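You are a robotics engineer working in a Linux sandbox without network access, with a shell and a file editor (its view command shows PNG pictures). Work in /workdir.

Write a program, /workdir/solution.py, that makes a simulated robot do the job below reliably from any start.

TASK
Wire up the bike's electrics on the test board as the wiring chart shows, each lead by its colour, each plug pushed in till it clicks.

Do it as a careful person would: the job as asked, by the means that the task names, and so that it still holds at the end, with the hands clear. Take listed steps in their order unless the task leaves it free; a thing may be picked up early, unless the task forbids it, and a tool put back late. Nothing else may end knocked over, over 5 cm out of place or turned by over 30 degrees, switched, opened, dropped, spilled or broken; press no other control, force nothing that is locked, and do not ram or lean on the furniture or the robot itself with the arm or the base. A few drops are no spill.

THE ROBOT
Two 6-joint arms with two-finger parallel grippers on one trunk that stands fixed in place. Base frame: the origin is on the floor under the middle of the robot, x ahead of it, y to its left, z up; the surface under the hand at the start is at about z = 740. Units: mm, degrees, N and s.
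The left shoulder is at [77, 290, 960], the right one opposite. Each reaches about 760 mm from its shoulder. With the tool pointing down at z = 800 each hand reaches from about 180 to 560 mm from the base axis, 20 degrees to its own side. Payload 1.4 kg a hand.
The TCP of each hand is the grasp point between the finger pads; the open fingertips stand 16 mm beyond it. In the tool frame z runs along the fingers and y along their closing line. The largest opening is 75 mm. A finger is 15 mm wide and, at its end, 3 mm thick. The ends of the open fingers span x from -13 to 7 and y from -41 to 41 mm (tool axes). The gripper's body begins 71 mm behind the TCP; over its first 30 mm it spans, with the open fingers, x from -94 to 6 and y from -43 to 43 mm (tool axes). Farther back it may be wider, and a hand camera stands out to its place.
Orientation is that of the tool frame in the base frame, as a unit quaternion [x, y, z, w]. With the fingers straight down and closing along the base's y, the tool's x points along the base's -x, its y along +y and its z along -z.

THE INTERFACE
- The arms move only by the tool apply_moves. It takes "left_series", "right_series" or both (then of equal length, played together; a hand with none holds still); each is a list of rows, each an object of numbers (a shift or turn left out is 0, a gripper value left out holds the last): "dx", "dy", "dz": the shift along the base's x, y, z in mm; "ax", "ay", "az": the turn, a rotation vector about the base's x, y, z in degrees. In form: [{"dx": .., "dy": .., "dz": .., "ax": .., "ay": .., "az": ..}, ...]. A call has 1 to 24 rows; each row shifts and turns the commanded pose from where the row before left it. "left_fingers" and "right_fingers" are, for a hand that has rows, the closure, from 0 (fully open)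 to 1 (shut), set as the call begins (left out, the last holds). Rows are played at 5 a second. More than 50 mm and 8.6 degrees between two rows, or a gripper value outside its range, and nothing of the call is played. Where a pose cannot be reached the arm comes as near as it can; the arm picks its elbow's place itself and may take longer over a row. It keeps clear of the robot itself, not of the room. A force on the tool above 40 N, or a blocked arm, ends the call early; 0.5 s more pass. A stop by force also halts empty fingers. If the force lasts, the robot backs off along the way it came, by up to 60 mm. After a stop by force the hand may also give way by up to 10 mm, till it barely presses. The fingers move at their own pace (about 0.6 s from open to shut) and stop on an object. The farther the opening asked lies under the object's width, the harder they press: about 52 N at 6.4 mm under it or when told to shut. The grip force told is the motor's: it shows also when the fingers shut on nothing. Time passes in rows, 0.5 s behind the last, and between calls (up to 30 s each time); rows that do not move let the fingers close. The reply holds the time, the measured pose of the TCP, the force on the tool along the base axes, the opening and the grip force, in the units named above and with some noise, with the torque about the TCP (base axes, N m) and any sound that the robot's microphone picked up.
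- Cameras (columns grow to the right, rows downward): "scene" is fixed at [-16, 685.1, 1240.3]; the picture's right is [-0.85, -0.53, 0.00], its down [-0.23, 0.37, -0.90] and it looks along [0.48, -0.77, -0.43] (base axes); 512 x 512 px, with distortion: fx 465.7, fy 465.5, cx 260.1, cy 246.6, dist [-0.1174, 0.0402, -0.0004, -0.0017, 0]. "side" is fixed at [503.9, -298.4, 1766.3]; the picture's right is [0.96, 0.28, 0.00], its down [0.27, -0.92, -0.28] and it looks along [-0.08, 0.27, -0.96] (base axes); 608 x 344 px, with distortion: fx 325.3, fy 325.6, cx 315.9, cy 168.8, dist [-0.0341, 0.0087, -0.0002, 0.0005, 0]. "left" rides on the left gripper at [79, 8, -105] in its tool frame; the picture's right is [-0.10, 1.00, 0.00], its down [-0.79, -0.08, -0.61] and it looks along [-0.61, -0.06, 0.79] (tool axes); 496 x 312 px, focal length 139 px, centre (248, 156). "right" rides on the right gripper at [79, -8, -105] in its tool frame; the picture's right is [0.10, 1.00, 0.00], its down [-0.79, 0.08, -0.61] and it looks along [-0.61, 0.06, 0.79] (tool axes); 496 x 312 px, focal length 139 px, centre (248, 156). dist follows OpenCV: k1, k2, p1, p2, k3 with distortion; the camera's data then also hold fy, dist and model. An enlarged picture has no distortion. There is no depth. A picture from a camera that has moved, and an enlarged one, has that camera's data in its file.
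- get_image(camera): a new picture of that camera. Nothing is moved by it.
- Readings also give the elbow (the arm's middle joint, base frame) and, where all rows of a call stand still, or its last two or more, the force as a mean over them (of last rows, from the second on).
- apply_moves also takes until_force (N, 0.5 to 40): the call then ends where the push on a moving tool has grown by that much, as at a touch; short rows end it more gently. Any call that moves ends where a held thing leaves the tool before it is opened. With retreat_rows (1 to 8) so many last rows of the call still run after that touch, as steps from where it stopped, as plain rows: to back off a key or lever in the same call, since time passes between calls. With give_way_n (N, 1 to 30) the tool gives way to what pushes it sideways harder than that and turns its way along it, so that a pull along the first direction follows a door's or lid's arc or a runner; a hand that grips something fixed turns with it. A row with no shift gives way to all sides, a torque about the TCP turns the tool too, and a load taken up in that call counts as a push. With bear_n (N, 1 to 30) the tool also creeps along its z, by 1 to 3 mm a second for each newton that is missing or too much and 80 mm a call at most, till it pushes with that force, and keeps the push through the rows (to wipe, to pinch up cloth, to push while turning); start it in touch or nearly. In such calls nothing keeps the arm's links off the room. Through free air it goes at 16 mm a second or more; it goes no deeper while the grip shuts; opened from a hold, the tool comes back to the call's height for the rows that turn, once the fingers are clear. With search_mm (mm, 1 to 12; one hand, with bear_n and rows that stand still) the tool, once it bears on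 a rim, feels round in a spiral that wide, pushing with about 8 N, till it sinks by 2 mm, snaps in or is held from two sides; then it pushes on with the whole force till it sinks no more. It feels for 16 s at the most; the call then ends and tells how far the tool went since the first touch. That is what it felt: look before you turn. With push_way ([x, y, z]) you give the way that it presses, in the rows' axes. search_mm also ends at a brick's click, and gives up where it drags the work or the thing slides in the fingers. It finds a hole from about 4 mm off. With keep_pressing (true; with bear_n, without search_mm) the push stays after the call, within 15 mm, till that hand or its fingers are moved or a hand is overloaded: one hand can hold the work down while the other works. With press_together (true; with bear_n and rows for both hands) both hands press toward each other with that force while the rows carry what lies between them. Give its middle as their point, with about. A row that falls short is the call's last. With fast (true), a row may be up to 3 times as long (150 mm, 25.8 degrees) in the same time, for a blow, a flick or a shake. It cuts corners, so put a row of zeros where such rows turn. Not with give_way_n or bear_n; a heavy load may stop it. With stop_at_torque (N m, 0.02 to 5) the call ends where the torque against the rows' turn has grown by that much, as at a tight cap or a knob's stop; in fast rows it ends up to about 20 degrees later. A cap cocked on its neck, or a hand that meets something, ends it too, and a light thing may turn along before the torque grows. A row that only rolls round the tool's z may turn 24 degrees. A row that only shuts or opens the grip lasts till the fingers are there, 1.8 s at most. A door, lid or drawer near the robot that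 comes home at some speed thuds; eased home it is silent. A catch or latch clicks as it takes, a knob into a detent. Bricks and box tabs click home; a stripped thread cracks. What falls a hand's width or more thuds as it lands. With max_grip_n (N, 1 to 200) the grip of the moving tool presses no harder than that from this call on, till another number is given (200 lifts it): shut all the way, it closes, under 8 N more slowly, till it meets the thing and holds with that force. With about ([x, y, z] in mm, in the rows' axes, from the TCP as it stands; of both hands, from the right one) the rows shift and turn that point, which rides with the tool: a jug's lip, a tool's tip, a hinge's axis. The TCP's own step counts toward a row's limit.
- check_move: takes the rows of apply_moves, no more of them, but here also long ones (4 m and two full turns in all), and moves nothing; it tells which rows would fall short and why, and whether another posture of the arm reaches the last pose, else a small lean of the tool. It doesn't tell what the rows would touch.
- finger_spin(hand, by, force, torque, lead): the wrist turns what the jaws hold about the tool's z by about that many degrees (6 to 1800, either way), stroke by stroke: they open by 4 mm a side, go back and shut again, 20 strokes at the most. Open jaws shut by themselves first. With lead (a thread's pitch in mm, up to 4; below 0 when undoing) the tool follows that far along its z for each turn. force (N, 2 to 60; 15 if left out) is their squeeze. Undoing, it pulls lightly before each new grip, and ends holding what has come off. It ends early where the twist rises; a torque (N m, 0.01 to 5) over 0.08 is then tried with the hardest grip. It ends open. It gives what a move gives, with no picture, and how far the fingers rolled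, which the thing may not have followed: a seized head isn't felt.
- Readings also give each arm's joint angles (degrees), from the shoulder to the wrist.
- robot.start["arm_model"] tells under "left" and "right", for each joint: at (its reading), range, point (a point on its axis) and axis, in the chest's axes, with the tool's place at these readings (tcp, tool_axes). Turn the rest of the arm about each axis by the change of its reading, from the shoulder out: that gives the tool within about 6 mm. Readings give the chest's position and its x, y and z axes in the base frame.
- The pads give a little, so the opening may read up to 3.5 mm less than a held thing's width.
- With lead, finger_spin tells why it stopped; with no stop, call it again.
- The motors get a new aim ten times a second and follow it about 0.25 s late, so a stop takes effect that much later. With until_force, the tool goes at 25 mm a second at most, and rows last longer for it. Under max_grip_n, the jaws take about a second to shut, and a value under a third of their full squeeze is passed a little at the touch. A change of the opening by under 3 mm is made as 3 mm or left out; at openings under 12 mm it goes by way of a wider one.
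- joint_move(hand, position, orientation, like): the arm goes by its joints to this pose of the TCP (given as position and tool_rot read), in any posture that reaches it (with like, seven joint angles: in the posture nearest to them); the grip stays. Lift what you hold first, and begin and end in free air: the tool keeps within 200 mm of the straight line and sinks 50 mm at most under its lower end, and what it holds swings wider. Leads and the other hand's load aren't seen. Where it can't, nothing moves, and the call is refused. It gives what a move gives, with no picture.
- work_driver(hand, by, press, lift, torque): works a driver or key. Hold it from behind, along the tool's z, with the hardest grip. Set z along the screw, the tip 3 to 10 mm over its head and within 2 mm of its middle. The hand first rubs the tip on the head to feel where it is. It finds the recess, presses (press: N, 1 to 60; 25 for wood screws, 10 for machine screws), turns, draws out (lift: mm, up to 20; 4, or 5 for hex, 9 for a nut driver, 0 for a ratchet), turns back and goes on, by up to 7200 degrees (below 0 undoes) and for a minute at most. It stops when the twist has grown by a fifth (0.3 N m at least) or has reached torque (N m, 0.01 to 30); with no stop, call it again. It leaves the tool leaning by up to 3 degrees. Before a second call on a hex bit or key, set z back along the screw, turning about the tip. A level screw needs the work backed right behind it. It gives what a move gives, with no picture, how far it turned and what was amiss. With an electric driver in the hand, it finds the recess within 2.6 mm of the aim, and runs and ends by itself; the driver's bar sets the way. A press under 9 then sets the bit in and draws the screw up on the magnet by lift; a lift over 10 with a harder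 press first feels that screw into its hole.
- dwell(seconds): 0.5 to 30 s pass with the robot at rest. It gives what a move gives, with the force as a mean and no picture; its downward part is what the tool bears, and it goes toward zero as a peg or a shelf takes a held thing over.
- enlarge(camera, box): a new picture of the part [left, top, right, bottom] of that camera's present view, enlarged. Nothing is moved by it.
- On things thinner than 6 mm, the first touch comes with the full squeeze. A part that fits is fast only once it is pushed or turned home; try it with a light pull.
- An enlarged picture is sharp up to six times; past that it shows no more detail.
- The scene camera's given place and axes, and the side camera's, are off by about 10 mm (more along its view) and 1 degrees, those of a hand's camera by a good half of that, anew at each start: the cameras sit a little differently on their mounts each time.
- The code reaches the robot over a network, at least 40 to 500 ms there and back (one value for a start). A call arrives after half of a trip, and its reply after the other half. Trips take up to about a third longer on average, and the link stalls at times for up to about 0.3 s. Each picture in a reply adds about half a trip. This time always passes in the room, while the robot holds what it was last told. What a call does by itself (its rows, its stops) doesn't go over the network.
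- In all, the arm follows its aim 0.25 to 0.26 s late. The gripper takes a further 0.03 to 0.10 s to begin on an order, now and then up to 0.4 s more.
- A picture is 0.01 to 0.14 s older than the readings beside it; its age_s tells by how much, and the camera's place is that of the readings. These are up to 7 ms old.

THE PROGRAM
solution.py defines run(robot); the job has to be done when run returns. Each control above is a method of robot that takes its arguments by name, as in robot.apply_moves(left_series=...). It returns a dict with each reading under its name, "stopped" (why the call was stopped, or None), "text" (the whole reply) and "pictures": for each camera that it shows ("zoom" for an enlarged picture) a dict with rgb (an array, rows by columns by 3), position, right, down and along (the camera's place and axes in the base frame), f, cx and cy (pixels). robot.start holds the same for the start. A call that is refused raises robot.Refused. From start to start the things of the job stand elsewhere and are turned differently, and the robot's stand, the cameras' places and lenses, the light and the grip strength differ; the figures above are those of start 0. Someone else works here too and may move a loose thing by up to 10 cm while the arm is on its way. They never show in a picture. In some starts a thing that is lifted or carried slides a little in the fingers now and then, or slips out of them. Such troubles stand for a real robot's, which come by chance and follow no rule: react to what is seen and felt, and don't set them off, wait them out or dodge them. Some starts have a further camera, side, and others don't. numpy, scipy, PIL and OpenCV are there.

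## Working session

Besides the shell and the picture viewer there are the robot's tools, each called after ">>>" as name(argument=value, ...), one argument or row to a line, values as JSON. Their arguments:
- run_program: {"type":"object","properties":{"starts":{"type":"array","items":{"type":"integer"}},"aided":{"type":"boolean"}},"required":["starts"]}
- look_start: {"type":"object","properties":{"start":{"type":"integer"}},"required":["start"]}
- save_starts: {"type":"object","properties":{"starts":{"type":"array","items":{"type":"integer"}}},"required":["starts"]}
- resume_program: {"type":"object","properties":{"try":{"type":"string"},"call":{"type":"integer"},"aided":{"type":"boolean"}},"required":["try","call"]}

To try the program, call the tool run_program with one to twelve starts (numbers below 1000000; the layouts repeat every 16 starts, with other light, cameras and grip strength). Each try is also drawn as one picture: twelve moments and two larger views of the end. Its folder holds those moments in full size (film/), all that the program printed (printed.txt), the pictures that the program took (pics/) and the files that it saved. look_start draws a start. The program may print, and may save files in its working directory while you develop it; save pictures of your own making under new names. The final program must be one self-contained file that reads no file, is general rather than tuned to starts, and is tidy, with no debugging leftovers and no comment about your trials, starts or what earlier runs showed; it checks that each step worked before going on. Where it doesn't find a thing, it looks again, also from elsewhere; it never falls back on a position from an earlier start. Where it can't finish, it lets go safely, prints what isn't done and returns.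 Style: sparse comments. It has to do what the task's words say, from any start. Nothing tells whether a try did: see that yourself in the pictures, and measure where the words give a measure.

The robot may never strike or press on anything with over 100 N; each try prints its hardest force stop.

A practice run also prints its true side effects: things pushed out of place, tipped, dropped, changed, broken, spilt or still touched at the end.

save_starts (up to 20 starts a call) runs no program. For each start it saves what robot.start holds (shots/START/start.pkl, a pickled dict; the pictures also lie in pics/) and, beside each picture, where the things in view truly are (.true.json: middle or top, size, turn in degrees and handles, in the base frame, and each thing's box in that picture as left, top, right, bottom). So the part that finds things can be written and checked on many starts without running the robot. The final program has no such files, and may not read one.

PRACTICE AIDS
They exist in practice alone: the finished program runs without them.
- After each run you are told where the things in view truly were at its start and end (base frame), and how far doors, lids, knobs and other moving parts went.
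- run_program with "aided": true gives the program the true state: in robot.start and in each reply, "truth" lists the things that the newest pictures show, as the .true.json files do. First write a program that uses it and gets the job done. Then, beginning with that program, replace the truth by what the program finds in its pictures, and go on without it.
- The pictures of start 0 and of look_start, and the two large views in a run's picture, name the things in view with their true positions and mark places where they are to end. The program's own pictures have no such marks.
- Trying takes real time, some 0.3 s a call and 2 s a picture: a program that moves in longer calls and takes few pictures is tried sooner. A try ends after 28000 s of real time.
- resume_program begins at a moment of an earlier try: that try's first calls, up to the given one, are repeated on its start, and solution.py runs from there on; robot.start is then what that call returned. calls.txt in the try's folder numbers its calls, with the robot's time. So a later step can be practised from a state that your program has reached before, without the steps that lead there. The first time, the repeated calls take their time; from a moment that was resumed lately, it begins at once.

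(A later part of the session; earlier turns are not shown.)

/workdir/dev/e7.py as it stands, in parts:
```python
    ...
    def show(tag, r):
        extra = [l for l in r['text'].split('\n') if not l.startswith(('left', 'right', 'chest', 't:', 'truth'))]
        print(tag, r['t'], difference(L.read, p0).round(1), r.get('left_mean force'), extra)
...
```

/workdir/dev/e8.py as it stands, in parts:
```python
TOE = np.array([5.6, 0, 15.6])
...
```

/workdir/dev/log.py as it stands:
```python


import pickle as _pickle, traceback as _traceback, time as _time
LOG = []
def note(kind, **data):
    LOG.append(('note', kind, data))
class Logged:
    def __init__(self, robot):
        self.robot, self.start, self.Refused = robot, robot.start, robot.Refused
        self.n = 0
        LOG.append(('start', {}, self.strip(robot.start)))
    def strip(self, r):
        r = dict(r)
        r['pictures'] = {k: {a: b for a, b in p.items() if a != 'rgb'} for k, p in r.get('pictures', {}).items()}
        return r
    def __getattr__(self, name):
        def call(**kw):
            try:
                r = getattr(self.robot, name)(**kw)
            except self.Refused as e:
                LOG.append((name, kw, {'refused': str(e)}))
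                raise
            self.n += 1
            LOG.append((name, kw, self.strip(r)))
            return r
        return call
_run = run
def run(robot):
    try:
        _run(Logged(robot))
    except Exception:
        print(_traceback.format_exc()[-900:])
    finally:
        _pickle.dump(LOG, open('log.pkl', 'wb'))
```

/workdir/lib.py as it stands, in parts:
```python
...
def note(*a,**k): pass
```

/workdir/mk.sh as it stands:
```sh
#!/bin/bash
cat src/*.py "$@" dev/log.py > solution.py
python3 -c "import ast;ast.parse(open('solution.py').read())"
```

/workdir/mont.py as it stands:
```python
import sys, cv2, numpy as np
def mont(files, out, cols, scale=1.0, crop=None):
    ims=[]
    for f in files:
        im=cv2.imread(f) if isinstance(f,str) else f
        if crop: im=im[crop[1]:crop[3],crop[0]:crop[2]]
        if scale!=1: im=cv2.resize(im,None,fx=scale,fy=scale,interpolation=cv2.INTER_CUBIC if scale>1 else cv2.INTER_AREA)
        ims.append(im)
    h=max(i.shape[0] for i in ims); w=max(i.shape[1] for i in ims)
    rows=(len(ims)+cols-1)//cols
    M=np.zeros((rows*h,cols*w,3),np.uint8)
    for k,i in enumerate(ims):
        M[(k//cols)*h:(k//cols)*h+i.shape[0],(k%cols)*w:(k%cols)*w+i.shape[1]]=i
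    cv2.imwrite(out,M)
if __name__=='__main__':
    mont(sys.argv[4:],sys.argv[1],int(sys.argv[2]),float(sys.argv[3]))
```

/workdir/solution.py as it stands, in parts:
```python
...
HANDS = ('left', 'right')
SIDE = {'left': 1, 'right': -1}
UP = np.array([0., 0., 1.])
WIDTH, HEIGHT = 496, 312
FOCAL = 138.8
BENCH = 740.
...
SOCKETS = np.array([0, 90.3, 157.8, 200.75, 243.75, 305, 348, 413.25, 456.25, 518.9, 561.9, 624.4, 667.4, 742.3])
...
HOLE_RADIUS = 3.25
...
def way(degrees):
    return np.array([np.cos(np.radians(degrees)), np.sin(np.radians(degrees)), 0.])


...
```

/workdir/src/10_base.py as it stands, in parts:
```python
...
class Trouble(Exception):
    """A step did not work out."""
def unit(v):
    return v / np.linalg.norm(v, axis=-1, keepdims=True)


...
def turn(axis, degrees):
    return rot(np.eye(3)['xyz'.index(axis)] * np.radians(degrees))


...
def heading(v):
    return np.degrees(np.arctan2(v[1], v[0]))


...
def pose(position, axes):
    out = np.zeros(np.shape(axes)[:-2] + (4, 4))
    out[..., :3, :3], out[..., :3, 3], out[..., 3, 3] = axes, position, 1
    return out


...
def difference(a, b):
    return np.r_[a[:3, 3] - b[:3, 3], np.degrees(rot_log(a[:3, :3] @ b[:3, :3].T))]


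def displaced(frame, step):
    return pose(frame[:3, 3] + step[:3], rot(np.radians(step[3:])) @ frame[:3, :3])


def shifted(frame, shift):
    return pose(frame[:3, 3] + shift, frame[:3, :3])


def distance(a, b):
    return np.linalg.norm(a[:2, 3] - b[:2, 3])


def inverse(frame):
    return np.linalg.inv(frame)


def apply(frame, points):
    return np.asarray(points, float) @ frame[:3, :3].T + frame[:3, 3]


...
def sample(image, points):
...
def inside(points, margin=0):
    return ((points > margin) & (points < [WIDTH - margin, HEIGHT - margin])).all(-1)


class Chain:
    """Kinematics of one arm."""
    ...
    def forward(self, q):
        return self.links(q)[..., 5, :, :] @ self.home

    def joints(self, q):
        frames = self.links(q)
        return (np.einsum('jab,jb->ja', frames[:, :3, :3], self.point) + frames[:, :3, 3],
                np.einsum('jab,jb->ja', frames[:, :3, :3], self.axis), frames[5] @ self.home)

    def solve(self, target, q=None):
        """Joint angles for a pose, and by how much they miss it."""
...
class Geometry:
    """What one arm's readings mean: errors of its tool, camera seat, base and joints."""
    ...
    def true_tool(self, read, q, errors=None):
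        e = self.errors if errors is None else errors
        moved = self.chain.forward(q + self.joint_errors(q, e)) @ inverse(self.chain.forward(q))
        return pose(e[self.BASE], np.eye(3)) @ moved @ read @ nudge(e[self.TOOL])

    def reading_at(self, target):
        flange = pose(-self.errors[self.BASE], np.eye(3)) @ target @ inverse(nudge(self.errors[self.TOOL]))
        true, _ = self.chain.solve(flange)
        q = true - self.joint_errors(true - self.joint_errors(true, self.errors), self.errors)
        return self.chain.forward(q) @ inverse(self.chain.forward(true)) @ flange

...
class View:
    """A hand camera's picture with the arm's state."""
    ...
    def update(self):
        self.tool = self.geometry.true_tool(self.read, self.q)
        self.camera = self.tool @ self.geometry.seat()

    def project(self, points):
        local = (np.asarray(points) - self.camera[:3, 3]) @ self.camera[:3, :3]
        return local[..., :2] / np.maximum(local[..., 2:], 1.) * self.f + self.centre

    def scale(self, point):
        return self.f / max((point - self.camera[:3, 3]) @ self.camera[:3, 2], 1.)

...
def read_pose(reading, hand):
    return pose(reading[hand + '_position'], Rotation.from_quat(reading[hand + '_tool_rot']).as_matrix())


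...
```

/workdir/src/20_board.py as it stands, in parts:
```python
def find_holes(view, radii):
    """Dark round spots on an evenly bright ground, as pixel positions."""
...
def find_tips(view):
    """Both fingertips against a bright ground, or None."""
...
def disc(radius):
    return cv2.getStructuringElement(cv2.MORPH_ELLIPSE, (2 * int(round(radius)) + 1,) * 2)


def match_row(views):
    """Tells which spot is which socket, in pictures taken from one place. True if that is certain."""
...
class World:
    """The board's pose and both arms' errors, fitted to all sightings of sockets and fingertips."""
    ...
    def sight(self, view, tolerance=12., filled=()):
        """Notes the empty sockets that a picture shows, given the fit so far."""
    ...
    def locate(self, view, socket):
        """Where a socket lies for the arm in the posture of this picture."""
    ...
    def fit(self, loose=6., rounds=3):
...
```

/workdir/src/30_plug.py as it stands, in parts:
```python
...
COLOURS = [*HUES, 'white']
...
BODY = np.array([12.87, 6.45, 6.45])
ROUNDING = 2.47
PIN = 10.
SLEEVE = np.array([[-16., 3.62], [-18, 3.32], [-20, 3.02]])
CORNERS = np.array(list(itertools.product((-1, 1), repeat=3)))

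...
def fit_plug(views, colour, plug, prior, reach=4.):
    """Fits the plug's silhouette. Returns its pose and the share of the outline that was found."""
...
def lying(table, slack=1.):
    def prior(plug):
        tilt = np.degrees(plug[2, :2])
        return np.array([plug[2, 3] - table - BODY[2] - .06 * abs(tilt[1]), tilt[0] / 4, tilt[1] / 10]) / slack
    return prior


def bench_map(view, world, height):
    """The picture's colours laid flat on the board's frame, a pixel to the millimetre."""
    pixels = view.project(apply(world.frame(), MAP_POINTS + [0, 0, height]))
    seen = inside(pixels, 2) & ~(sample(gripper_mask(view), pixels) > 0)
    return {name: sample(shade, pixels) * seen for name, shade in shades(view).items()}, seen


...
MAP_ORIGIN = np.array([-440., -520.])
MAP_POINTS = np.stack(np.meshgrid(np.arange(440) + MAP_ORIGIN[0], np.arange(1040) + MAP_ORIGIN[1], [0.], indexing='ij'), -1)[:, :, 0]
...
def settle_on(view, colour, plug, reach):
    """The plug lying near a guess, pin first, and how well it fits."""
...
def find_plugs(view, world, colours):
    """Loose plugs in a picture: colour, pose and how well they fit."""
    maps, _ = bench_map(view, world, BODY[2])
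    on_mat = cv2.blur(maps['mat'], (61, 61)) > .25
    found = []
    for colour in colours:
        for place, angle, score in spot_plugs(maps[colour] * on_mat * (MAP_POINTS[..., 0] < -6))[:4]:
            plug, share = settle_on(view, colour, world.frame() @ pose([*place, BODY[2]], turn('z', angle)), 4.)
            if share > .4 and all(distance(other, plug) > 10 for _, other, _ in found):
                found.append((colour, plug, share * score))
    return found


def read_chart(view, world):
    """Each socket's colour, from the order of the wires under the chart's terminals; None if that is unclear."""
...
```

```bash
cd /workdir && python3 - <<'EOF'
s=open('src/30_plug.py').read()
s=s.replace('''            if share > .4 and all(distance(other, plug) > 10 for _, other, _ in found):
                found.append((colour, plug, share * score))
    return found
''','''            found.append(Plug(colour, plug, share * score))
    kept = []
    for plug in sorted(found, key=lambda p: -p.score):
        if plug.score > .3 and all(distance(plug.pose, other.pose) > (10 if plug.score > .6 or other.colour != plug.colour else 34)
                                   for other in kept):
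            kept.append(plug)
    return kept
''').replace('''"""Loose plugs in a picture: colour, pose and how well they fit."""''','''"""The loose plugs in a picture, surest first."""''')
s=s.replace("CORNERS = ","Plug = collections.namedtuple('Plug', 'colour pose score')\nCORNERS = ",1)
s=s.replace("PIN = 10.\n","PIN_TIP = np.array([22.87, 0., 0.])\n")
open('src/30_plug.py','w').write(s)
EOF
cat > src/40_arm.py <<'EOF'


class Arm:
    """One arm, moved in terms of where its tool truly is."""
    STIFFNESS = np.array([80, 80, 80, 15, 10, 10.])

    def __init__(self, rig, hand):
        self.rig, self.hand, self.side = rig, hand, SIDE[hand]
        self.geometry = Geometry(rig.reading, hand)
        self.chain = self.geometry.chain
        self.aim = self.read

    @property
    def read(self):
        return read_pose(self.rig.reading, self.hand)

    @property
    def q(self):
        return np.radians(self.rig.reading[self.hand + '_joint angles'])[Chain.JOINTS]

    @property
    def tool(self):
        return self.geometry.true_tool(self.read, self.q)

    @property
    def opening(self):
        return self.rig.reading[self.hand + '_grip_width']

    def reaches(self, target):
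        q, miss = self.chain.solve(self.geometry.reading_at(target))
        return miss < 1 and min((q - self.chain.range[:, 0]).min(), (self.chain.range[:, 1] - q).min()) > .1

    def look(self, box):
        picture = self.rig.robot.enlarge(camera=self.hand, box=[int(b) for b in box])['pictures']['zoom']
        return View(picture, self.geometry, self.rig.reading)

    def look_at(self, points, margin):
        """An enlarged picture that holds the points with a margin in millimetres."""
        local = apply(inverse(self.tool @ self.geometry.seat()), np.reshape(points, (-1, 3)))
        depth = np.maximum(local[:, 2:], 20)
        pixels = local[:, :2] / depth * FOCAL + [WIDTH / 2, HEIGHT / 2]
        low, high = (pixels - margin * FOCAL / depth).min(0), (pixels + margin * FOCAL / depth).max(0)
        size = np.array([WIDTH, HEIGHT]) * np.clip(((high - low) / [WIDTH, HEIGHT]).max(), .17, 1)
        corner = np.clip((low + high - size) / 2, 0, [WIDTH, HEIGHT] - size)
        return self.look(np.r_[corner, corner + size].round())

    def move(self, *targets, **options):
        self.rig.play({self: [self.geometry.reading_at(t) for t in targets]}, **options)

    def travel(self, target, **options):
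        """Goes there over plugs and cords."""
        ends = [self.tool, target] if distance(self.tool, target) > 30 else []
        self.move(*[shifted(end, UP * (BENCH + 80 - end[2, 3])) for end in ends if end[2, 3] < BENCH + 80], target, **options)

    def glide(self, target, **options):
        """A short step that keeps what has been learnt about sag and friction."""
        self.rig.play({self: [displaced(self.aim, difference(self.geometry.reading_at(target), self.read))]}, **options)

    def settle(self, target, within=1., tries=3):
        for _ in range(tries):
            gap = difference(target, self.tool)
            if np.linalg.norm(gap[:3]) < within and np.linalg.norm(gap[3:]) < 1.5 * within:
                break
            self.glide(target)

    def grip(self, opening):
        self.rig.play({self: []}, still=4, opening=opening)

    def push(self, start, point, direction, forces, advances):
        """Presses a point of the tool straight along a direction, in spite of the soft wrist. Tells if it clicked."""
        path = []
        for force, advance in zip(forces, advances):
            base = shifted(start, advance * direction)
            q, _ = self.chain.solve(base, self.q)
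            points, axes, now = self.chain.joints(q)
            torque = np.cross(axes, apply(now, point) - points) @ direction * force / 1000
            path.append(self.chain.forward(q + torque / self.STIFFNESS) @ inverse(now) @ base)
        steps = [difference(b, a) for a, b in zip([self.aim] + path, path)]
        reading = self.rig.send({self: steps + [np.zeros(6)] * 2})
        return any(word in str(reading.get('heard')) for word in ('snap', 'click'))


class Rig:
    """The robot's two arms and its latest reading."""

    def __init__(self, robot):
        self.robot, self.reading = robot, robot.start
        self.arms = [Arm(self, hand) for hand in HANDS]

    def send(self, steps, **options):
        series = {arm.hand + '_series': [dict(zip(('dx', 'dy', 'dz', 'ax', 'ay', 'az'), map(float, row))) for row in rows]
                  for arm, rows in steps.items()}
        try:
            self.reading = self.robot.apply_moves(**series, **options)
        except self.robot.Refused as refusal:
            raise Trouble(str(refusal))
        for arm, rows in steps.items():
            for row in rows:
                arm.aim = displaced(arm.aim, row)
            if self.reading['stopped']:
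                arm.aim = arm.read
        return self.reading

    def play(self, paths, pace=40., still=1, opening=None):
        """Leads the arms through the poses, given as readings."""
        steps, options = {}, {}
        for arm, path in paths.items():
            steps[arm] = []
            for start, end in zip([arm.aim] + path, path):
                gap = difference(end, start)
                count = int(max(np.linalg.norm(gap[:3]) / pace, np.linalg.norm(gap[3:]) / 8)) + 1
                steps[arm] += [gap / count] * count
            if opening is not None:
                options[arm.hand + '_fingers'] = 1 - opening / 75
        total = max(len(rows) for rows in steps.values()) + still
        steps = {arm: rows + [np.zeros(6)] * (total - len(rows)) for arm, rows in steps.items()}
        for first in range(0, total, 24):
            if self.send({arm: rows[first:first + 24] for arm, rows in steps.items()}, **options)['stopped']:
                raise Trouble(self.reading['stopped'])

    def mirrored(self, x, y, z, tilt):
        self.play({arm: [arm.geometry.reading_at(tool([x, arm.side * y, z], 0, tilt))] for arm in self.arms}, opening=75)
EOF
cat > src/50_survey.py <<'EOF'


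FINGER_BOX = [149, 70, 347, 194]


class Station:
    """The robot at the board: what it knows of both, and the turn-taking of its arms."""

    def __init__(self, robot):
        self.rig = Rig(robot)
        self.arms = self.rig.arms
        self.world = World([arm.geometry for arm in self.arms])
        self.parked = set()

    def park(self, arm):
        if arm not in self.parked:
            end = self.world.sockets()[0 if arm.side > 0 else -1]
            arm.travel(tool([280, arm.side * np.clip(arm.side * end[1] - 20, 340, 400), 1000], 0, 10))
            self.parked.add(arm)

    def use(self, arm):
        for other in self.arms:
            if other is not arm:
                self.park(other)
        self.parked.discard(arm)

    def find_board(self):
        rows = {}
        for x, y, z, tilt in ((380, 170, 940, 45), (360, 130, 920, 40), (350, 200, 980, 45), (400, 150, 900, 50), (330, 140, 960, 35)):
            self.rig.mirrored(x, y, z, tilt)
            for arm in self.arms:
                if arm not in rows:
                    views = [arm.look([u, 30, u + 198, 154]) for u in (20, 149, 278)]
                    if match_row(views):
                        rows[arm] = views
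            if len(rows) == 2:
                break
        else:
            raise Trouble('the row of sockets was not found')
        self.world.views += [view for views in rows.values() for view in views]
        self.world.fit()
        for arm, views in rows.items():
            beside = np.concatenate([self.world.sockets() + side * way(self.world.facing + 90) for side in (-9, 9)])
            arm.geometry.white = np.median(np.concatenate(
                [sample(view.rgb, view.project(beside))[inside(view.project(beside), 5)] for view in views]), 0)

    def calibrate(self, arm, views):
        """Sights the sockets from several postures; the brightest of these pictures together show the fingertips."""
        self.use(arm)
        for x, y, z, yaw, tilt in ((350, 60, 900, 25, 25), (380, -20, 830, 0, 40), (370, 150, 815, -25, 35), (370, 300, 830, 20, 40)):
            arm.move(tool([x, arm.side * y, z], arm.side * yaw, tilt))
            views.append(arm.look(FINGER_BOX))
            self.world.sight(views[-1])
            self.world.fit()
        for y in (100, 200, 0, None):
            fingers = copy.copy(views[-1])
            fingers.rgb, fingers.holes = np.max([view.rgb for view in views], 0), {}
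            fingers.tips = find_tips(fingers)
            if fingers.tips is not None:
                break
            if y is None:
                raise Trouble(f'the {arm.hand} fingertips were not found')
            arm.move(tool([370, arm.side * y, 980], 0, 60))
            views.append(arm.look(FINGER_BOX))
        self.world.views.append(fingers)
        self.world.fit(30, 6)

    def survey(self):
        """Finds the board, calibrates the arms and returns the chart."""
        self.rig.mirrored(370, 170, 1000, 78)
        fingers = [arm.look(FINGER_BOX) for arm in self.arms]
        charts = [arm.look([124 - 24 * arm.side, 20, 372 - 24 * arm.side, 176]) for arm in self.arms]
        self.find_board()
        for arm, view in zip(self.arms, fingers):
            self.calibrate(arm, [view])
        for view in charts:
            view.update()
        readings = {read_chart(view, self.world) for view in charts} - {None}
        for (x, y, z, tilt), arm in itertools.product(((390, 130, 1030, 80), (360, 200, 1060, 84), (400, 90, 980, 76)), self.arms):
            if len(readings) == 1:
                break
            self.use(arm)
            centre = self.world.frame() @ pose([200, 0, 320], np.eye(3))
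            place = np.array([x, arm.side * y, z])
            arm.travel(tool(place, np.clip(heading(centre[:3, 3] - place), -15, 15), tilt))
            readings = {read_chart(arm.look_at(centre[:3, 3], 200), self.world)} - {None}
        if len(readings) != 1:
            raise Trouble('the chart could not be read')
        return readings.pop()
EOF
cat > src/60_hand.py <<'EOF'


HOVER = 45.
PLUG_BOX = [206, 116, 290, 169]
SOCKET_BOX = [168, 85, 328, 186]
# Points of the fingers' front edges and of the gripper's body (tool frame).
GRIPPER = np.array([[x, side * y, z] for side in (-1, 1) for x, y, z in
                    ((6, 16, 16), (-7, 16, 16), (-25, 20, -2), (-50, 28, -27), (-94, 43, -71), (6, 43, -71), (-94, 45, -110))])


class Grasp(collections.namedtuple('Grasp', 'tilt reverse bite height opening', defaults=(35., False, -8., 0., 25.))):
    """How to take a plug: the tool's tilt and sense, the toes' place along the plug and over the bench, the opening."""

    def over(self, plug, height=0.):
        hand = tool([0, 0, 0], heading(plug[:3, 0]) + 180 * self.reverse, self.tilt)
        toe = np.r_[apply(plug, [-self.bite if self.reverse else self.bite, 0, 0])[:2], BENCH + self.height + height]
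        return shifted(hand, toe - hand[:3, :3] @ TOE)

    @property
    def held(self):
        plug = pose([0, 0, BENCH + BODY[2]], np.eye(3))
        return inverse(self.over(plug)) @ plug


class Hands(Station):
    """Takes plugs up, lays them down and plugs them in."""

    def __init__(self, robot):
        super().__init__(robot)
        self.filled = set()

    def clear(self, hand):
        x, y, z = apply(inverse(self.world.frame()) @ hand, GRIPPER).T
        return not (((x > -12) & (z < 18)) | ((x > -4) & (z < 58)) | ((x > 22) & (z < 200)) | (y < -SOCKETS[-1] / 2 - 85)).any()

    def can_take(self, arm, plug, grasp):
        return self.clear(grasp.over(plug)) and arm.reaches(grasp.over(plug)) and arm.reaches(grasp.over(plug, HOVER))

    def facing(self, hole, gap, held, pitch=0.):
        """The tool's pose with the held plug's pin that far in front of a hole."""
        tip = pose(hole - gap * way(self.world.facing), turn('z', self.world.facing) @ turn('y', -pitch))
        return tip @ pose(-PIN_TIP, np.eye(3)) @ inverse(held)

    def serves(self, arm, socket):
        hole = self.world.sockets()[socket]
        return all(arm.reaches(self.facing(hole, gap, Grasp().held)) for gap in (-35, 50))

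    def recognise(self, arm, colour, plug):
        """Looks closely at a plug from above it."""
        view = arm.look_at(plug[:3, 3], 32)
        seen, share = settle_on(view, colour, plug, 7.)
        if share < .7:
            others = [(p.pose, p.score) for p in find_plugs(view, self.world, [colour]) if distance(p.pose, plug) < 40]
            seen, share = max(others + [(seen, share)], key=lambda pair: pair[1])
        note('close', colour=colour, plug=seen, share=share, moved=difference(seen, plug))
        if share < .45:
            raise Trouble(f'no {colour} plug there')
        return view, seen

    def hover(self, arm, colour, plug, grasp):
        for _ in range(3):
            arm.travel(grasp.over(plug, HOVER), opening=grasp.opening, still=2)
            view, seen = self.recognise(arm, colour, plug)
            plug, change = seen, difference(seen, plug)
            if not self.can_take(arm, plug, grasp):
                break
            if np.linalg.norm(change[:2]) < 15 and abs(change[5]) < 15:
                return view, plug
        raise Trouble(f'the {colour} plug lies otherwise than expected')

    def pick(self, arm, colour, plug, grasp):
        """Takes a plug. Returns its pose in the tool and whether that hold will do for plugging in."""
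        above, plug = self.hover(arm, colour, plug, grasp)
        arm.move(grasp.over(plug, 18 - grasp.height), pace=15)
        arm.settle(grasp.over(plug, 18 - grasp.height))
        for attempt in range(3):
            arm.glide(grasp.over(plug, -1.5 if grasp.height else -6), pace=4, still=2)
            toe = apply(arm.tool, TOE)[2]
            view = arm.look_at(apply(arm.tool, grasp.held[:3, 3]), 22)
            seen, share = fit_plug([view], colour, plug, lying(BENCH, 3.), 5.)
            pitch, rise = np.degrees(seen[2, 0]) + .8, seen[2, 3] - BODY[2] - .5 - toe
            flat = share < .6 or (abs(pitch) < 2.5 and abs(rise) < 1.5)
            if flat and abs(toe - BENCH) < 3.2 and not grasp.height:
                seen, share = fit_plug([view, above], colour, plug, lying(toe, .15), 4.)
                self.world.touches.append((arm.geometry, arm.read, arm.q))
            plug = seen if share > .4 else plug
            off = (grasp.over(plug)[:3, 3] - arm.tool[:3, 3]) @ grasp.over(plug)[:3, :3] @ turn('y', -grasp.tilt)
            note('touch', colour=colour, toe=toe - BENCH, pitch=pitch, rise=rise, share=share, off=off, plug=plug, grasp=tuple(grasp))
            if (abs(off[0]) < 2.8 and abs(off[1]) < 4) or attempt == 2:
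                break
            arm.glide(grasp.over(plug, 6), pace=8)
            arm.settle(grasp.over(plug, 6), tries=2)
        arm.grip(0)
        note('shut', opening=arm.opening)
        held = inverse(arm.tool) @ plug
        held = pose(held[:3, 3] * [1, 0, 1], turn('y', np.degrees(np.arctan2(-held[2, 0], held[0, 0]))))
        if not 10.5 < arm.opening < 13.6:
            self.let_go(arm)
            raise Trouble(f'the fingers did not close on the {colour} plug alone')
        arm.move(shifted(arm.tool, 30 * UP - 10 * plug[:3, 0]), pace=15, still=0)
        return held, abs(off[0]) < 4 and abs(pitch) < 12 and -4 < rise < 4 and grasp[:2] == Grasp()[:2] and not grasp.height

    def let_go(self, arm):
        arm.aim, back = arm.aim, -unit(arm.tool[:3, 2] * [1, 1, 0] + 1e-6)
        arm.grip(max(25, arm.opening + 10))
        arm.move(shifted(arm.tool, 20 * UP + 4 * back), shifted(arm.tool, 50 * UP + 10 * back), pace=15, still=0)

    def lay_down(self, arm, held, spot):
        target = spot @ inverse(held)
        target = shifted(target, UP * max(0, BENCH - apply(target, TOE)[2]))
        arm.travel(shifted(target, 35 * UP - 25 * spot[:3, 0]), pace=25, still=0)
        arm.move(shifted(target, 8 * UP), pace=12)
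        arm.glide(shifted(target, -2 * UP), pace=4)
        self.let_go(arm)

    def plug_in(self, arm, held, socket):
        """Aims the held plug at a socket and pushes it home. Tells if it clicked."""
        world = self.world
        hole = world.sockets()[socket]
        arm.travel(shifted(self.facing(hole, 60, held), 25 * UP), pace=25, still=0)
        arm.move(self.facing(hole, 30, held), pace=15)
        if not 10.5 < arm.opening < 13.6:
            raise Trouble('the plug slipped from the fingers')
        arm.settle(self.facing(hole, 28, held), tries=1)
        view = arm.look(SOCKET_BOX)
        world.sight(view, 6, self.filled)
        world.fit()
        hole, ahead = world.locate(view, socket), way(world.facing)
        note('sight', socket=socket, holes=list(view.holes), shift=hole - world.sockets()[socket], held=held)
        pin = apply(held, PIN_TIP)

        def offset():
            return (apply(arm.tool, pin) - hole) @ world.frame()[:3, :3]

        for left, up, pitch in ((0, 0, 0), (0, 2, 0), (0, -2, 0), (2, 0, 0), (-2, 0, 0)):
            aim = hole + left * way(world.facing + 90) + up * UP
            arm.move(self.facing(aim, 12, held, pitch), pace=10)
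            arm.settle(self.facing(aim, 11, held, pitch), tries=2)
            trace = []
            for gap in (7.5, 4.5, 1.5, -1.5):
                arm.glide(self.facing(aim, gap, held, pitch))
                trace.append(offset())
            forces = np.array([1, 2, 4, 6, 8, 10])
            clicked = arm.push(arm.aim, pin, ahead, forces, .4 * forces + np.minimum(forces, 2.5))
            trace.append(offset())
            for peak in (25, 31):
                if not clicked:
                    forces = np.r_[np.linspace(12, peak, 7), peak, peak, np.linspace(peak - 3, 0, 8)]
                    clicked = arm.push(arm.read, pin, ahead, forces, .4 * (forces - 10 * (peak == 25)) + 2)
                    trace.append(offset())
                    if offset()[0] < 4:
                        break
            note('try', socket=socket, aim=(left, up, pitch), trace=trace, clicked=clicked, stopped=self.rig.reading['stopped'])
            if clicked:
                self.filled.add(socket)
                arm.glide(shifted(arm.tool, np.zeros(3)), still=0) if False else None
                self.let_go(arm)
                return True
            if not 10.5 < arm.opening < 13.6:
                raise Trouble('the plug slipped from the fingers')
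        arm.move(self.facing(hole, 25, held), pace=10)
        return False
EOF
sed -i '/if False else None/d; s/arm.aim, back = arm.aim, -unit/back = -unit/' src/60_hand.py
cat > src/70_job.py <<'EOF'


BENCH_BOX = [100, 0, 396, 186]
CORD_SPAN = 330.


class Wiring(Hands):
    """Decides which plug goes where next, and keeps at it till the board matches the chart."""

    def __init__(self, robot):
        super().__init__(robot)
        self.chart, self.loose, self.served = None, [], {}
        self.room = np.zeros(MAP_POINTS.shape[:2], np.float32)
        self.setbacks = collections.Counter()
        self.shifts = collections.Counter()

    def open_sockets(self, colour):
        return [i for i, name in enumerate(self.chart) if name == colour and i not in self.filled]

    def open_colours(self):
        return [colour for colour in COLOURS if self.open_sockets(colour)]

    def side_arm(self, y):
        working = [arm for arm in self.arms if arm not in self.parked]
        return working[0] if len(working) == 1 and working[0].side * y > -70 else self.arms[int(y < 0)]

    def scan(self, y, back=110., height=210.):
        """Looks down on the bench and renews what is known of loose plugs and free room."""
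        ends = self.world.sockets()[[-1, 0], 1]
        y = np.clip(y, ends[0] + 40, ends[1] + 20)
        arm = self.side_arm(y)
        self.use(arm)
        arm.travel(tool([self.world.board[0] - back, y, BENCH + height], 0, 0), opening=75)
        view = arm.look(BENCH_BOX)
        maps, seen = bench_map(view, self.world, 2.)
        seen &= np.abs(MAP_POINTS[..., 1] - apply(inverse(self.world.frame()), view.camera[:3, 3])[1]) < 260
        self.room[seen] = (cv2.GaussianBlur(maps['mat'], (0, 0), .8) > .5)[seen]
        covered = cv2.erode(seen.astype(np.uint8), disc(14))

        def in_view(plug):
            return sample(covered, (apply(inverse(self.world.frame()), plug.pose[:3, 3])[:2] - MAP_ORIGIN)[::-1]) > 0

        found = find_plugs(view, self.world, self.open_colours())
        kept = [plug for plug in self.loose if not in_view(plug)]
        self.loose = kept + [plug for plug in found if in_view(plug) or all(distance(plug.pose, old.pose) > 25 for old in kept)]
        note('scan', found=[(p.colour, p.pose, p.score) for p in found])

    def plugs_of(self, colour, sure):
        plugs = sorted([p for p in self.loose if p.colour == colour and p.score > sure], key=lambda p: -p.score)
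        return [p.pose for p in plugs[:len(self.open_sockets(colour))]]

    def search(self, colour):
        """The loose plugs of a lead, freshly seen; looks from more and more places till all are found."""
        wanted = len(self.open_sockets(colour))
        known = [plug[1, 3] for plug in self.plugs_of(colour, .3)] or self.world.sockets()[[i for i, c in enumerate(self.chart) if c == colour], 1]
        near = np.mean(known)
        looks = [(near, 110, 210), (near + 60, 190, 170), (near - 60, 70, 160)]
        looks += [(y, back, 190) for back in (100, 200) for y in self.world.sockets()[[1, 5, 8, 12], 1]]
        for number, look in enumerate(looks):
            self.scan(*look)
            plugs = self.plugs_of(colour, .6 if number < 2 else .4)
            if len(plugs) == wanted:
                return plugs
        if not plugs:
            raise Trouble(f'no loose {colour} plug was found')
        return plugs

    def next_colour(self):
        """The lead whose cord will cover the fewest loose plugs; troublesome ones wait."""
        def cost(colour):
            others = np.array([p.pose[1, 3] for p in self.loose if p.colour != colour and p.score > .55])
            lanes = self.world.sockets()[self.open_sockets(colour), 1]
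            return (np.exp(-((others[:, None] - lanes) / 30) ** 2).sum() + 10 * len(lanes) + 6 * (self.setbacks[colour] // 2)
                    - 5 * (self.shifts[colour] > 0))
        return min(self.open_colours(), key=cost)

    def free_spot(self, arm, held, wish, suits):
        """A bare place near the wished one where the arm can lay the plug down, pointing at the board if it can."""
        frame = self.world.frame()
        clearance = cv2.distanceTransform((self.room > 0).astype(np.uint8), cv2.DIST_L2, 3)
        clearance = ndimage.minimum_filter1d(clearance, 30, axis=0)[::6, ::6]
        places = MAP_POINTS[::6, ::6]
        gap = (places - apply(inverse(frame), wish))[..., :2]
        cost = np.abs(gap) @ [.5, 1.] + 12 * np.maximum(22 - clearance, 0) + 1e4 * ((places[..., 0] > -65) | (places[..., 0] < -210))
        order = places.reshape(-1, 3)[np.argsort(cost, axis=None)[:600]]
        for angle in (0, 30, -30, 60, -60, 90, -90, 130, -130, 180):
            for place in order[::1 if angle == 0 else 12]:
                spot = frame @ pose(place + BODY[2] * UP, turn('z', angle))
                if suits(spot, angle) and self.clear(spot @ inverse(held)) and arm.reaches(spot @ inverse(held)):
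                    return spot
        raise Trouble('there is no room to lay the plug down')

    def grasps(self, arm, plug):
        ways = [Grasp(), Grasp(15.), Grasp(0.), Grasp(35., True), Grasp(0., True)]
        return [grasp for grasp in ways if self.can_take(arm, plug, grasp)]

    def shift(self, colour, plug, wish, taker=None, partner=None):
        """Lays a plug in a better place."""
        arms = sorted(self.arms, key=lambda arm: -arm.side * plug[1, 3])
        options = [(arm, grasp) for arm in arms for grasp in self.grasps(arm, plug)[:1]]
        if not options:
            raise Trouble(f'the {colour} plug is out of reach')
        arm, grasp = options[0]
        if abs(wish[1] - plug[1, 3]) > 100:
            self.scan(np.clip(wish[1] * arm.side, -60, 500) * arm.side)
        if self.setbacks[colour] % 2:
            grasp = grasp._replace(height=5.5, opening=22.)

        def suits(spot, angle):
            return ((partner is None or distance(spot, partner) < CORD_SPAN)
                    and (taker is None or angle != 0 or self.can_take(taker, spot, Grasp())))

        spot = self.free_spot(arm, grasp.held, wish, suits)
        note('shift', colour=colour, hand=arm.hand, plug=plug, spot=spot, grasp=tuple(grasp))
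        self.use(arm)
        self.shifts[colour] += 1
        held, _ = self.pick(arm, colour, plug, grasp)
        self.forget(plug)
        self.lay_down(arm, held, spot)
        self.loose.append(Plug(colour, spot, .5))

    def forget(self, plug):
        self.loose = [other for other in self.loose if distance(other.pose, plug) > 5]

    def seat(self, arm, colour, plug, socket):
        note('seat', colour=colour, hand=arm.hand, plug=plug, socket=socket)
        self.use(arm)
        held, firm = self.pick(arm, colour, plug, Grasp())
        self.forget(plug)
        if not firm or not self.plug_in(arm, held, socket):
            self.setbacks[colour] += 2 * firm
            spot = self.free_spot(arm, held, arm.tool[:3, 3] - 50 * way(self.world.facing) * firm, lambda spot, angle: True)
            self.lay_down(arm, held, spot)
            self.loose.append(Plug(colour, spot, .5))

    def advance(self, colour):
        """One move toward having this lead plugged in."""
        plugs, holes = self.search(colour), self.world.sockets()
        sockets = self.open_sockets(colour)
        exits = {i: pose(holes[i] - 25 * way(self.world.facing), np.eye(3)) for i, name in enumerate(self.chart) if name == colour}
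        if len(plugs) == 2:
            # The plug on the side that the lead must travel to goes first, so that its cord does not cross the other.
            moves = [(plug, other, socket) for plug, other in (plugs, plugs[::-1]) for socket in sockets]
            plug, partner, socket = min(moves, key=lambda m: distance(m[0], exits[m[2]])
                                        + 300 * ((holes[m[2], 1] - m[1][1, 3]) * np.sign(m[0][1, 3] - m[1][1, 3]) < 15))
        else:
            plug, socket = plugs[0], min(sockets, key=lambda i: distance(plugs[0], exits[i]))
            partner = next((exits[i] for i in exits if i in self.filled), None)
        takers = self.served[socket]
        direct = [arm for arm in takers if self.can_take(arm, plug, Grasp())]
        drags = len(plugs) == 2 and distance(partner, exits[socket]) > CORD_SPAN and self.shifts[colour] < 4
        toward = np.sign(holes[socket, 1] - plug[1, 3])
        lane = self.world.board[0] - 110
        if drags and distance(plug, partner) > 130:
            self.shift(colour, partner, np.array([lane, plug[1, 3] - 55 * toward, BENCH]))
        elif drags or not direct:
            near = self.can_take(takers[0], pose(plug[:3, 3], np.eye(3)), Grasp()) and not drags
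            y = plug[1, 3] if near else np.clip(holes[socket, 1], -50, 50) if plug[1, 3] * holes[socket, 1] < 0 else plug[1, 3] + 150 * toward
            self.shift(colour, plug, np.array([lane, y, BENCH]), takers[0], partner)
        elif self.setbacks[colour] % 2:
            self.shift(colour, plug, plug[:3, 3] + [0, 40 * toward, 0], direct[0], partner)
            self.setbacks[colour] += 1
        else:
            self.seat(direct[0], colour, plug, socket)

    def recover(self):
        """Puts down whatever is held and raises the hands."""
        for arm in self.arms:
            if arm not in self.parked:
                if 5 < arm.opening < 20 and self.rig.reading[arm.hand + '_gripper_force'] > 10:
                    x = min(arm.tool[0, 3], self.world.board[0] - 70)
                    back = shifted(arm.tool, [x - arm.tool[0, 3], 0, 0])
                    arm.move(back, shifted(back, UP * (BENCH + 3 - apply(back, TOE)[2])), pace=12)
                if arm.tool[2, 3] < BENCH + 60:
                    self.let_go(arm)

    def check(self):
        """Looks along the board; a socket whose hole shows is empty."""
        for group in np.array_split(np.arange(len(SOCKETS)), 4):
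            holes = self.world.sockets()[group]
            arm = self.side_arm(holes[:, 1].mean())
            self.use(arm)
            arm.travel(tool([self.world.board[0] - 130, holes[:, 1].mean(), BENCH + 130], 0, 30), opening=75)
            view = arm.look_at(holes, 25)
            spots = find_holes(view, HOLE_RADIUS * view.scale(holes.mean(0)) * np.array([.8, 1]))
            for socket, hole in zip(group, holes):
                if len(spots) and np.linalg.norm(spots - view.project(hole), axis=1).min() < 3 * view.scale(hole):
                    note('empty', socket=socket)
                    self.filled.discard(socket)

    def work(self):
        self.chart = self.survey()
        for socket, hole in enumerate(self.world.sockets()):
            arms = sorted(self.arms, key=lambda arm: -arm.side * hole[1])
            self.served[socket] = [arm for arm in arms if self.serves(arm, socket)] or arms[:1]
        for y in self.world.sockets()[[11, 7, 2], 1]:
            self.scan(y)
        for _ in range(MOVES):
            if not self.open_colours():
                self.check()
                if not self.open_colours():
                    break
            colour = self.next_colour()
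            try:
                self.advance(colour)
            except Trouble as trouble:
                note('trouble', colour=colour, text=str(trouble))
                self.setbacks[colour] += 1
                self.recover()


MOVES = 36


def run(robot):
    job = Wiring(robot)
    try:
        job.work()
        for arm in job.arms:
            job.park(arm)
    except Trouble as trouble:
        print('Stopped:', trouble)
    if job.chart is None:
        print('Not done: no lead is plugged in.')
    elif job.open_colours():
        print('Not done:', ', '.join(job.open_colours()))
    else:
        print('All leads are plugged in.')
EOF
./mk.sh && cat > show.py <<'EOF'
"""python3 show.py RUN [from] [to]: the notes of a try"""
import sys,pickle,numpy as np
np.set_printoptions(precision=1,suppress=True,linewidth=250)
L=pickle.load(open(f'runs/{sys.argv[1]}/log.pkl','rb')); a=int(sys.argv[2]) if len(sys.argv)>2 else 0; b=int(sys.argv[3]) if len(sys.argv)>3 else 10**9
def P(p): return '(%.0f %.0f %.0f°)'%(p[0,3],p[1,3],np.degrees(np.arctan2(p[1,0],p[0,0])))
def F(v):
    if isinstance(v,np.ndarray) and v.shape==(4,4): return P(v)
    if isinstance(v,(float,np.floating)): return '%.1f'%v if abs(v)>=1 else '%.2f'%v
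    if isinstance(v,(list,tuple)): return '['+' '.join(F(x) for x in v)+']'
    if isinstance(v,np.ndarray): return '['+' '.join('%.1f'%x for x in v.ravel())+']'
    return str(v)
n=0;k=0
for e in L[1:]:
    if e[0]!='note': n+=1; k+=len(e[2].get('pictures',{})); continue
    if not a<=k<=b: continue
    if e[1]=='scan': print(n,f'p{k-1}','scan',' '.join(f'{c[0]}{P(p)}{s*100:.0f}' for c,p,s in e[2]['found']) if '-s' in sys.argv else len(e[2]['found']))
    else: print(n,f'p{k-1}',e[1],' '.join(f'{x}={F(v)}' for x,v in e[2].items() if x not in('held','moved')))
EOF
python3 - <<'EOF'
import os;os.chdir('/workdir')
exec(open('lib.py').read())
W,V=pickle.load(open('surv/w0.pkl','rb'))
p=pose([400,0,746.45],turn('z',30))
for g in (Grasp(),Grasp(0.,True)):
    t=shifted(g.over(p),apply(p,[2,1,0])-p[:3,3])
    print(g.held, (g.over(p)[:3,3]-t[:3,3])@g.over(p)[:3,:3]@turn('y',-g.tilt),(g.over(p)[:3,3]-t[:3,3])@g.over(p)[:3,:3]@turn('y',g.tilt))
EOF
```

```text
[[-0.82  0.   -0.57 -4.65]
 [ 0.    1.    0.    0.  ]
 [ 0.57  0.   -0.82 14.91]
 [ 0.    0.    0.    1.  ]] [ 0.68 -1.   -1.88] [ 2. -1.  0.]
[[ 1.   -0.    0.   -2.4 ]
 [-0.   -1.    0.    0.  ]
 [ 0.    0.   -1.    9.15]
 [ 0.    0.    0.    1.  ]] [-2.  1.  0.] [-2.  1.  0.]
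```

```bash
cd /workdir && python3 - <<'EOF'
s=open('src/60_hand.py').read()
s=s.replace("@ turn('y', -grasp.tilt)\n","@ turn('y', grasp.tilt)\n")
s=s.replace("held[0, 0]))))\n","held[0, 0]))) @ turn('x', 180 * grasp.reverse))\n")
open('src/60_hand.py','w').write(s)
EOF
./mk.sh
```

```text
(no output)
```

>>> run_program(
  starts=[1,2,4,6],
  aided=true,
)

```text
start 1: the program ran to its end; ended at 906 s after 532 calls; force stops 2, the hardest at 40 N; side effects: va boss tipped; va boss was pushed out of place; picture: runs/016_start1/film.png
truly, at the start (base frame, mm): white lead middle [330.0, 78.0, 742.0]; white plug middle [443.0, 66.0, 746.0], turned -108.0 degrees; white plug middle [428.0, 20.0, 746.0], turned -108.0 degrees; purple lead middle [253.0, -332.0, 741.0]; purple plug middle [360.0, -289.0, 746.0], turned -78.0 degrees; purple plug middle [362.0, -333.0, 747.0], turned -75.0 degrees; orange lead middle [347.0, 297.0, 742.0]; orange plug middle [460.0, 296.0, 746.0], turned -103.0 degrees; orange plug middle [449.0, 249.0, 746.0], turned -103.0 degrees; red lead middle [285.0, -168.0, 743.0]; red plug middle [381.0, -159.0, 747.0], turned -111.0 degrees; red plug middle [406.0, -205.0, 746.0], turned -95.0 degrees; yellow lead middle [336.0, 180.0, 742.0]; yellow plug middle [447.0, 201.0, 746.0], turned -91.0 degrees; yellow plug middle [446.0, 153.0, 746.0], turned -91.0 degrees; blue lead middle [337.0, -384.0, 743.0]
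truly, at the end (base frame, mm): white lead middle [337.0, -81.0, 743.0]; white plug middle [448.0, -102.0, 746.0], turned -99.0 degrees; white plug middle [428.0, -19.0, 746.0], turned -72.0 degrees; purple lead middle [307.0, -334.0, 742.0]; purple plug middle [396.0, -257.0, 746.0], turned -64.0 degrees; purple plug middle [419.0, -324.0, 747.0], turned -66.0 degrees; orange lead middle [448.0, -20.0, 758.0]; orange plug middle [529.0, -70.0, 778.0], turned -91.0 degrees; orange plug middle [529.0, 77.0, 778.0], turned -89.0 degrees; red lead middle [458.0, -373.0, 766.0]; red plug middle [405.0, -279.0, 750.0], turned -115.0 degrees; red plug middle [439.0, -281.0, 750.0], turned -92.0 degrees; yellow lead middle [442.0, -213.0, 761.0]; yellow plug middle [529.0, -283.0, 777.0], turned -90.0 degrees; yellow plug middle [529.0, -135.0, 778.0], turned -90.0 degrees; blue lead middle [438.0, -329.0, 758.0]
Stopped: stopped in row 11 (right hand): the arm was blocked (forearm on something outside); the commanded pose is now the measured one
Not done: purple, white

start 2: the program ran to its end; ended at 1071 s after 749 calls; force stops 3, the hardest at 47 N; side effects: none; picture: runs/016_start2/film.png
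truly, at the start (base frame, mm): white lead middle [311.0, 81.0, 742.0]; white plug middle [419.0, 113.0, 746.0], turned -86.0 degrees; white plug middle [423.0, 65.0, 746.0], turned -86.0 degrees; purple lead middle [275.0, -198.0, 742.0]; purple plug middle [387.0, -187.0, 746.0], turned -97.0 degrees; purple plug middle [382.0, -235.0, 746.0], turned -97.0 degrees; orange lead middle [320.0, 379.0, 742.0]; orange plug middle [430.0, 407.0, 746.0], turned -88.0 degrees; orange plug middle [432.0, 359.0, 746.0], turned -88.0 degrees; red lead middle [335.0, -38.0, 743.0]; red plug middle [448.0, -53.0, 746.0], turned -104.0 degrees; red plug middle [431.0, -97.0, 746.0], turned -110.0 degrees; yellow lead middle [336.0, 229.0, 742.0]; yellow plug middle [437.0, 279.0, 746.0], turned -76.0 degrees; yellow plug middle [449.0, 232.0, 746.0], turned -76.0 degrees; blue lead middle [304.0, -280.0, 742.0]
truly, at the end (base frame, mm): white lead middle [345.0, 170.0, 761.0]; white plug middle [479.0, 134.0, 778.0], turned -91.0 degrees; white plug middle [328.0, 290.0, 746.0], turned 15.0 degrees; purple lead middle [254.0, -15.0, 744.0]; purple plug middle [362.0, 72.0, 746.0], turned -73.0 degrees; purple plug middle [341.0, -131.0, 747.0], turned -129.0 degrees; orange lead middle [327.0, 311.0, 745.0]; orange plug middle [429.0, 407.0, 746.0], turned -72.0 degrees; orange plug middle [432.0, 237.0, 746.0], turned -104.0 degrees; red lead middle [366.0, -94.0, 750.0]; red plug middle [478.0, -78.0, 777.0], turned -88.0 degrees; red plug middle [471.0, -101.0, 746.0], turned -98.0 degrees; yellow lead middle [417.0, -152.0, 760.0]; yellow plug middle [477.0, -184.0, 778.0], turned -87.0 degrees; yellow plug middle [478.0, -35.0, 778.0], turned -89.0 degrees; blue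 lead middle [312.0, -345.0, 743.0]
Not done: red, orange, green, blue, purple, white

start 4: the program ran to its end; ended at 862 s after 534 calls; force stops 2, the hardest at 44 N; side effects: loom orange lead a is still touched; picture: runs/016_start4/film.png
truly, at the start (base frame, mm): white lead middle [296.0, -27.0, 742.0]; white plug middle [402.0, 15.0, 746.0], turned -81.0 degrees; white plug middle [409.0, -32.0, 746.0], turned -81.0 degrees; purple lead middle [257.0, -362.0, 742.0]; purple plug middle [368.0, -340.0, 746.0], turned -91.0 degrees; purple plug middle [367.0, -388.0, 746.0], turned -91.0 degrees; orange lead middle [265.0, 209.0, 742.0]; orange plug middle [377.0, 221.0, 746.0], turned -96.0 degrees; orange plug middle [372.0, 173.0, 746.0], turned -96.0 degrees; red lead middle [316.0, -214.0, 742.0]; red plug middle [429.0, -217.0, 746.0], turned -103.0 degrees; red plug middle [418.0, -263.0, 746.0], turned -103.0 degrees; yellow lead middle [280.0, 129.0, 742.0]; yellow plug middle [393.0, 128.0, 746.0], turned -103.0 degrees; yellow plug middle [382.0, 81.0, 746.0], turned -103.0 degrees; blue lead middle [312.0, -480.0, 742.0]
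truly, at the end (base frame, mm): white lead middle [385.0, 113.0, 761.0]; white plug middle [479.0, 228.0, 778.0], turned -90.0 degrees; white plug middle [474.0, -12.0, 778.0], turned -102.0 degrees; purple lead middle [257.0, -363.0, 742.0]; purple plug middle [368.0, -340.0, 746.0], turned -91.0 degrees; purple plug middle [367.0, -388.0, 746.0], turned -90.0 degrees; orange lead middle [394.0, -61.0, 786.0]; orange plug middle [470.0, -126.0, 767.0], turned -35.0 degrees; orange plug middle [479.0, 26.0, 778.0], turned -87.0 degrees; red lead middle [323.0, -219.0, 742.0]; red plug middle [442.0, -185.0, 746.0], turned -77.0 degrees; red plug middle [424.0, -249.0, 746.0], turned -90.0 degrees; yellow lead middle [280.0, 129.0, 742.0]; yellow plug middle [393.0, 128.0, 746.0], turned -103.0 degrees; yellow plug middle [382.0, 81.0, 746.0], turned -103.0 degrees; blue lead middle [359.0, -419.0, 754.0]
Stopped: stopped in row 19 (right hand): the force on the tool passed its limit at 40 N (the readings are from after the stop); the commanded pose is now the measured one
Not done: red, orange, yellow, green, blue, purple

start 6: the program ran to its end; ended at 1229 s after 905 calls; force stops 5, the hardest at 44 N; side effects: va boss tipped; va slide tipped; va boss was pushed out of place; va slide was pushed out of place; picture: runs/016_start6/film.png
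truly, at the start (base frame, mm): white lead middle [384.0, -28.0, 742.0]; white plug middle [472.0, 44.0, 746.0], turned -63.0 degrees; white plug middle [494.0, 1.0, 746.0], turned -63.0 degrees; purple lead middle [308.0, -252.0, 742.0]; purple plug middle [414.0, -214.0, 746.0], turned -83.0 degrees; purple plug middle [420.0, -262.0, 746.0], turned -83.0 degrees; orange lead middle [349.0, 329.0, 742.0]; orange plug middle [459.0, 305.0, 746.0], turned -115.0 degrees; orange plug middle [439.0, 261.0, 746.0], turned -115.0 degrees; red lead middle [368.0, -178.0, 742.0]; red plug middle [478.0, -150.0, 746.0], turned -88.0 degrees; red plug middle [479.0, -198.0, 746.0], turned -88.0 degrees; yellow lead middle [355.0, 128.0, 742.0]; yellow plug middle [467.0, 139.0, 746.0], turned -96.0 degrees; yellow plug middle [462.0, 92.0, 746.0], turned -96.0 degrees; blue lead middle [385.0, -382.0, 742.0]
truly, at the end (base frame, mm): white lead middle [385.0, 282.0, 744.0]; white plug middle [490.0, 332.0, 746.0], turned -90.0 degrees; white plug middle [492.0, 208.0, 746.0], turned -121.0 degrees; purple lead middle [354.0, -378.0, 744.0]; purple plug middle [437.0, -456.0, 747.0], turned -122.0 degrees; purple plug middle [434.0, -438.0, 747.0], turned -114.0 degrees; orange lead middle [372.0, 286.0, 742.0]; orange plug middle [476.0, 276.0, 746.0], turned -104.0 degrees; orange plug middle [484.0, 256.0, 746.0], turned -105.0 degrees; red lead middle [443.0, -113.0, 755.0]; red plug middle [529.0, -178.0, 778.0], turned -90.0 degrees; red plug middle [528.0, -28.0, 777.0], turned -86.0 degrees; yellow lead middle [357.0, 35.0, 742.0]; yellow plug middle [484.0, 101.0, 746.0], turned -65.0 degrees; yellow plug middle [426.0, -70.0, 746.0], turned -120.0 degrees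; blue lead middle [416.0, -364.0, 752.0]
Not done: orange, yellow, green, blue, purple, white
```

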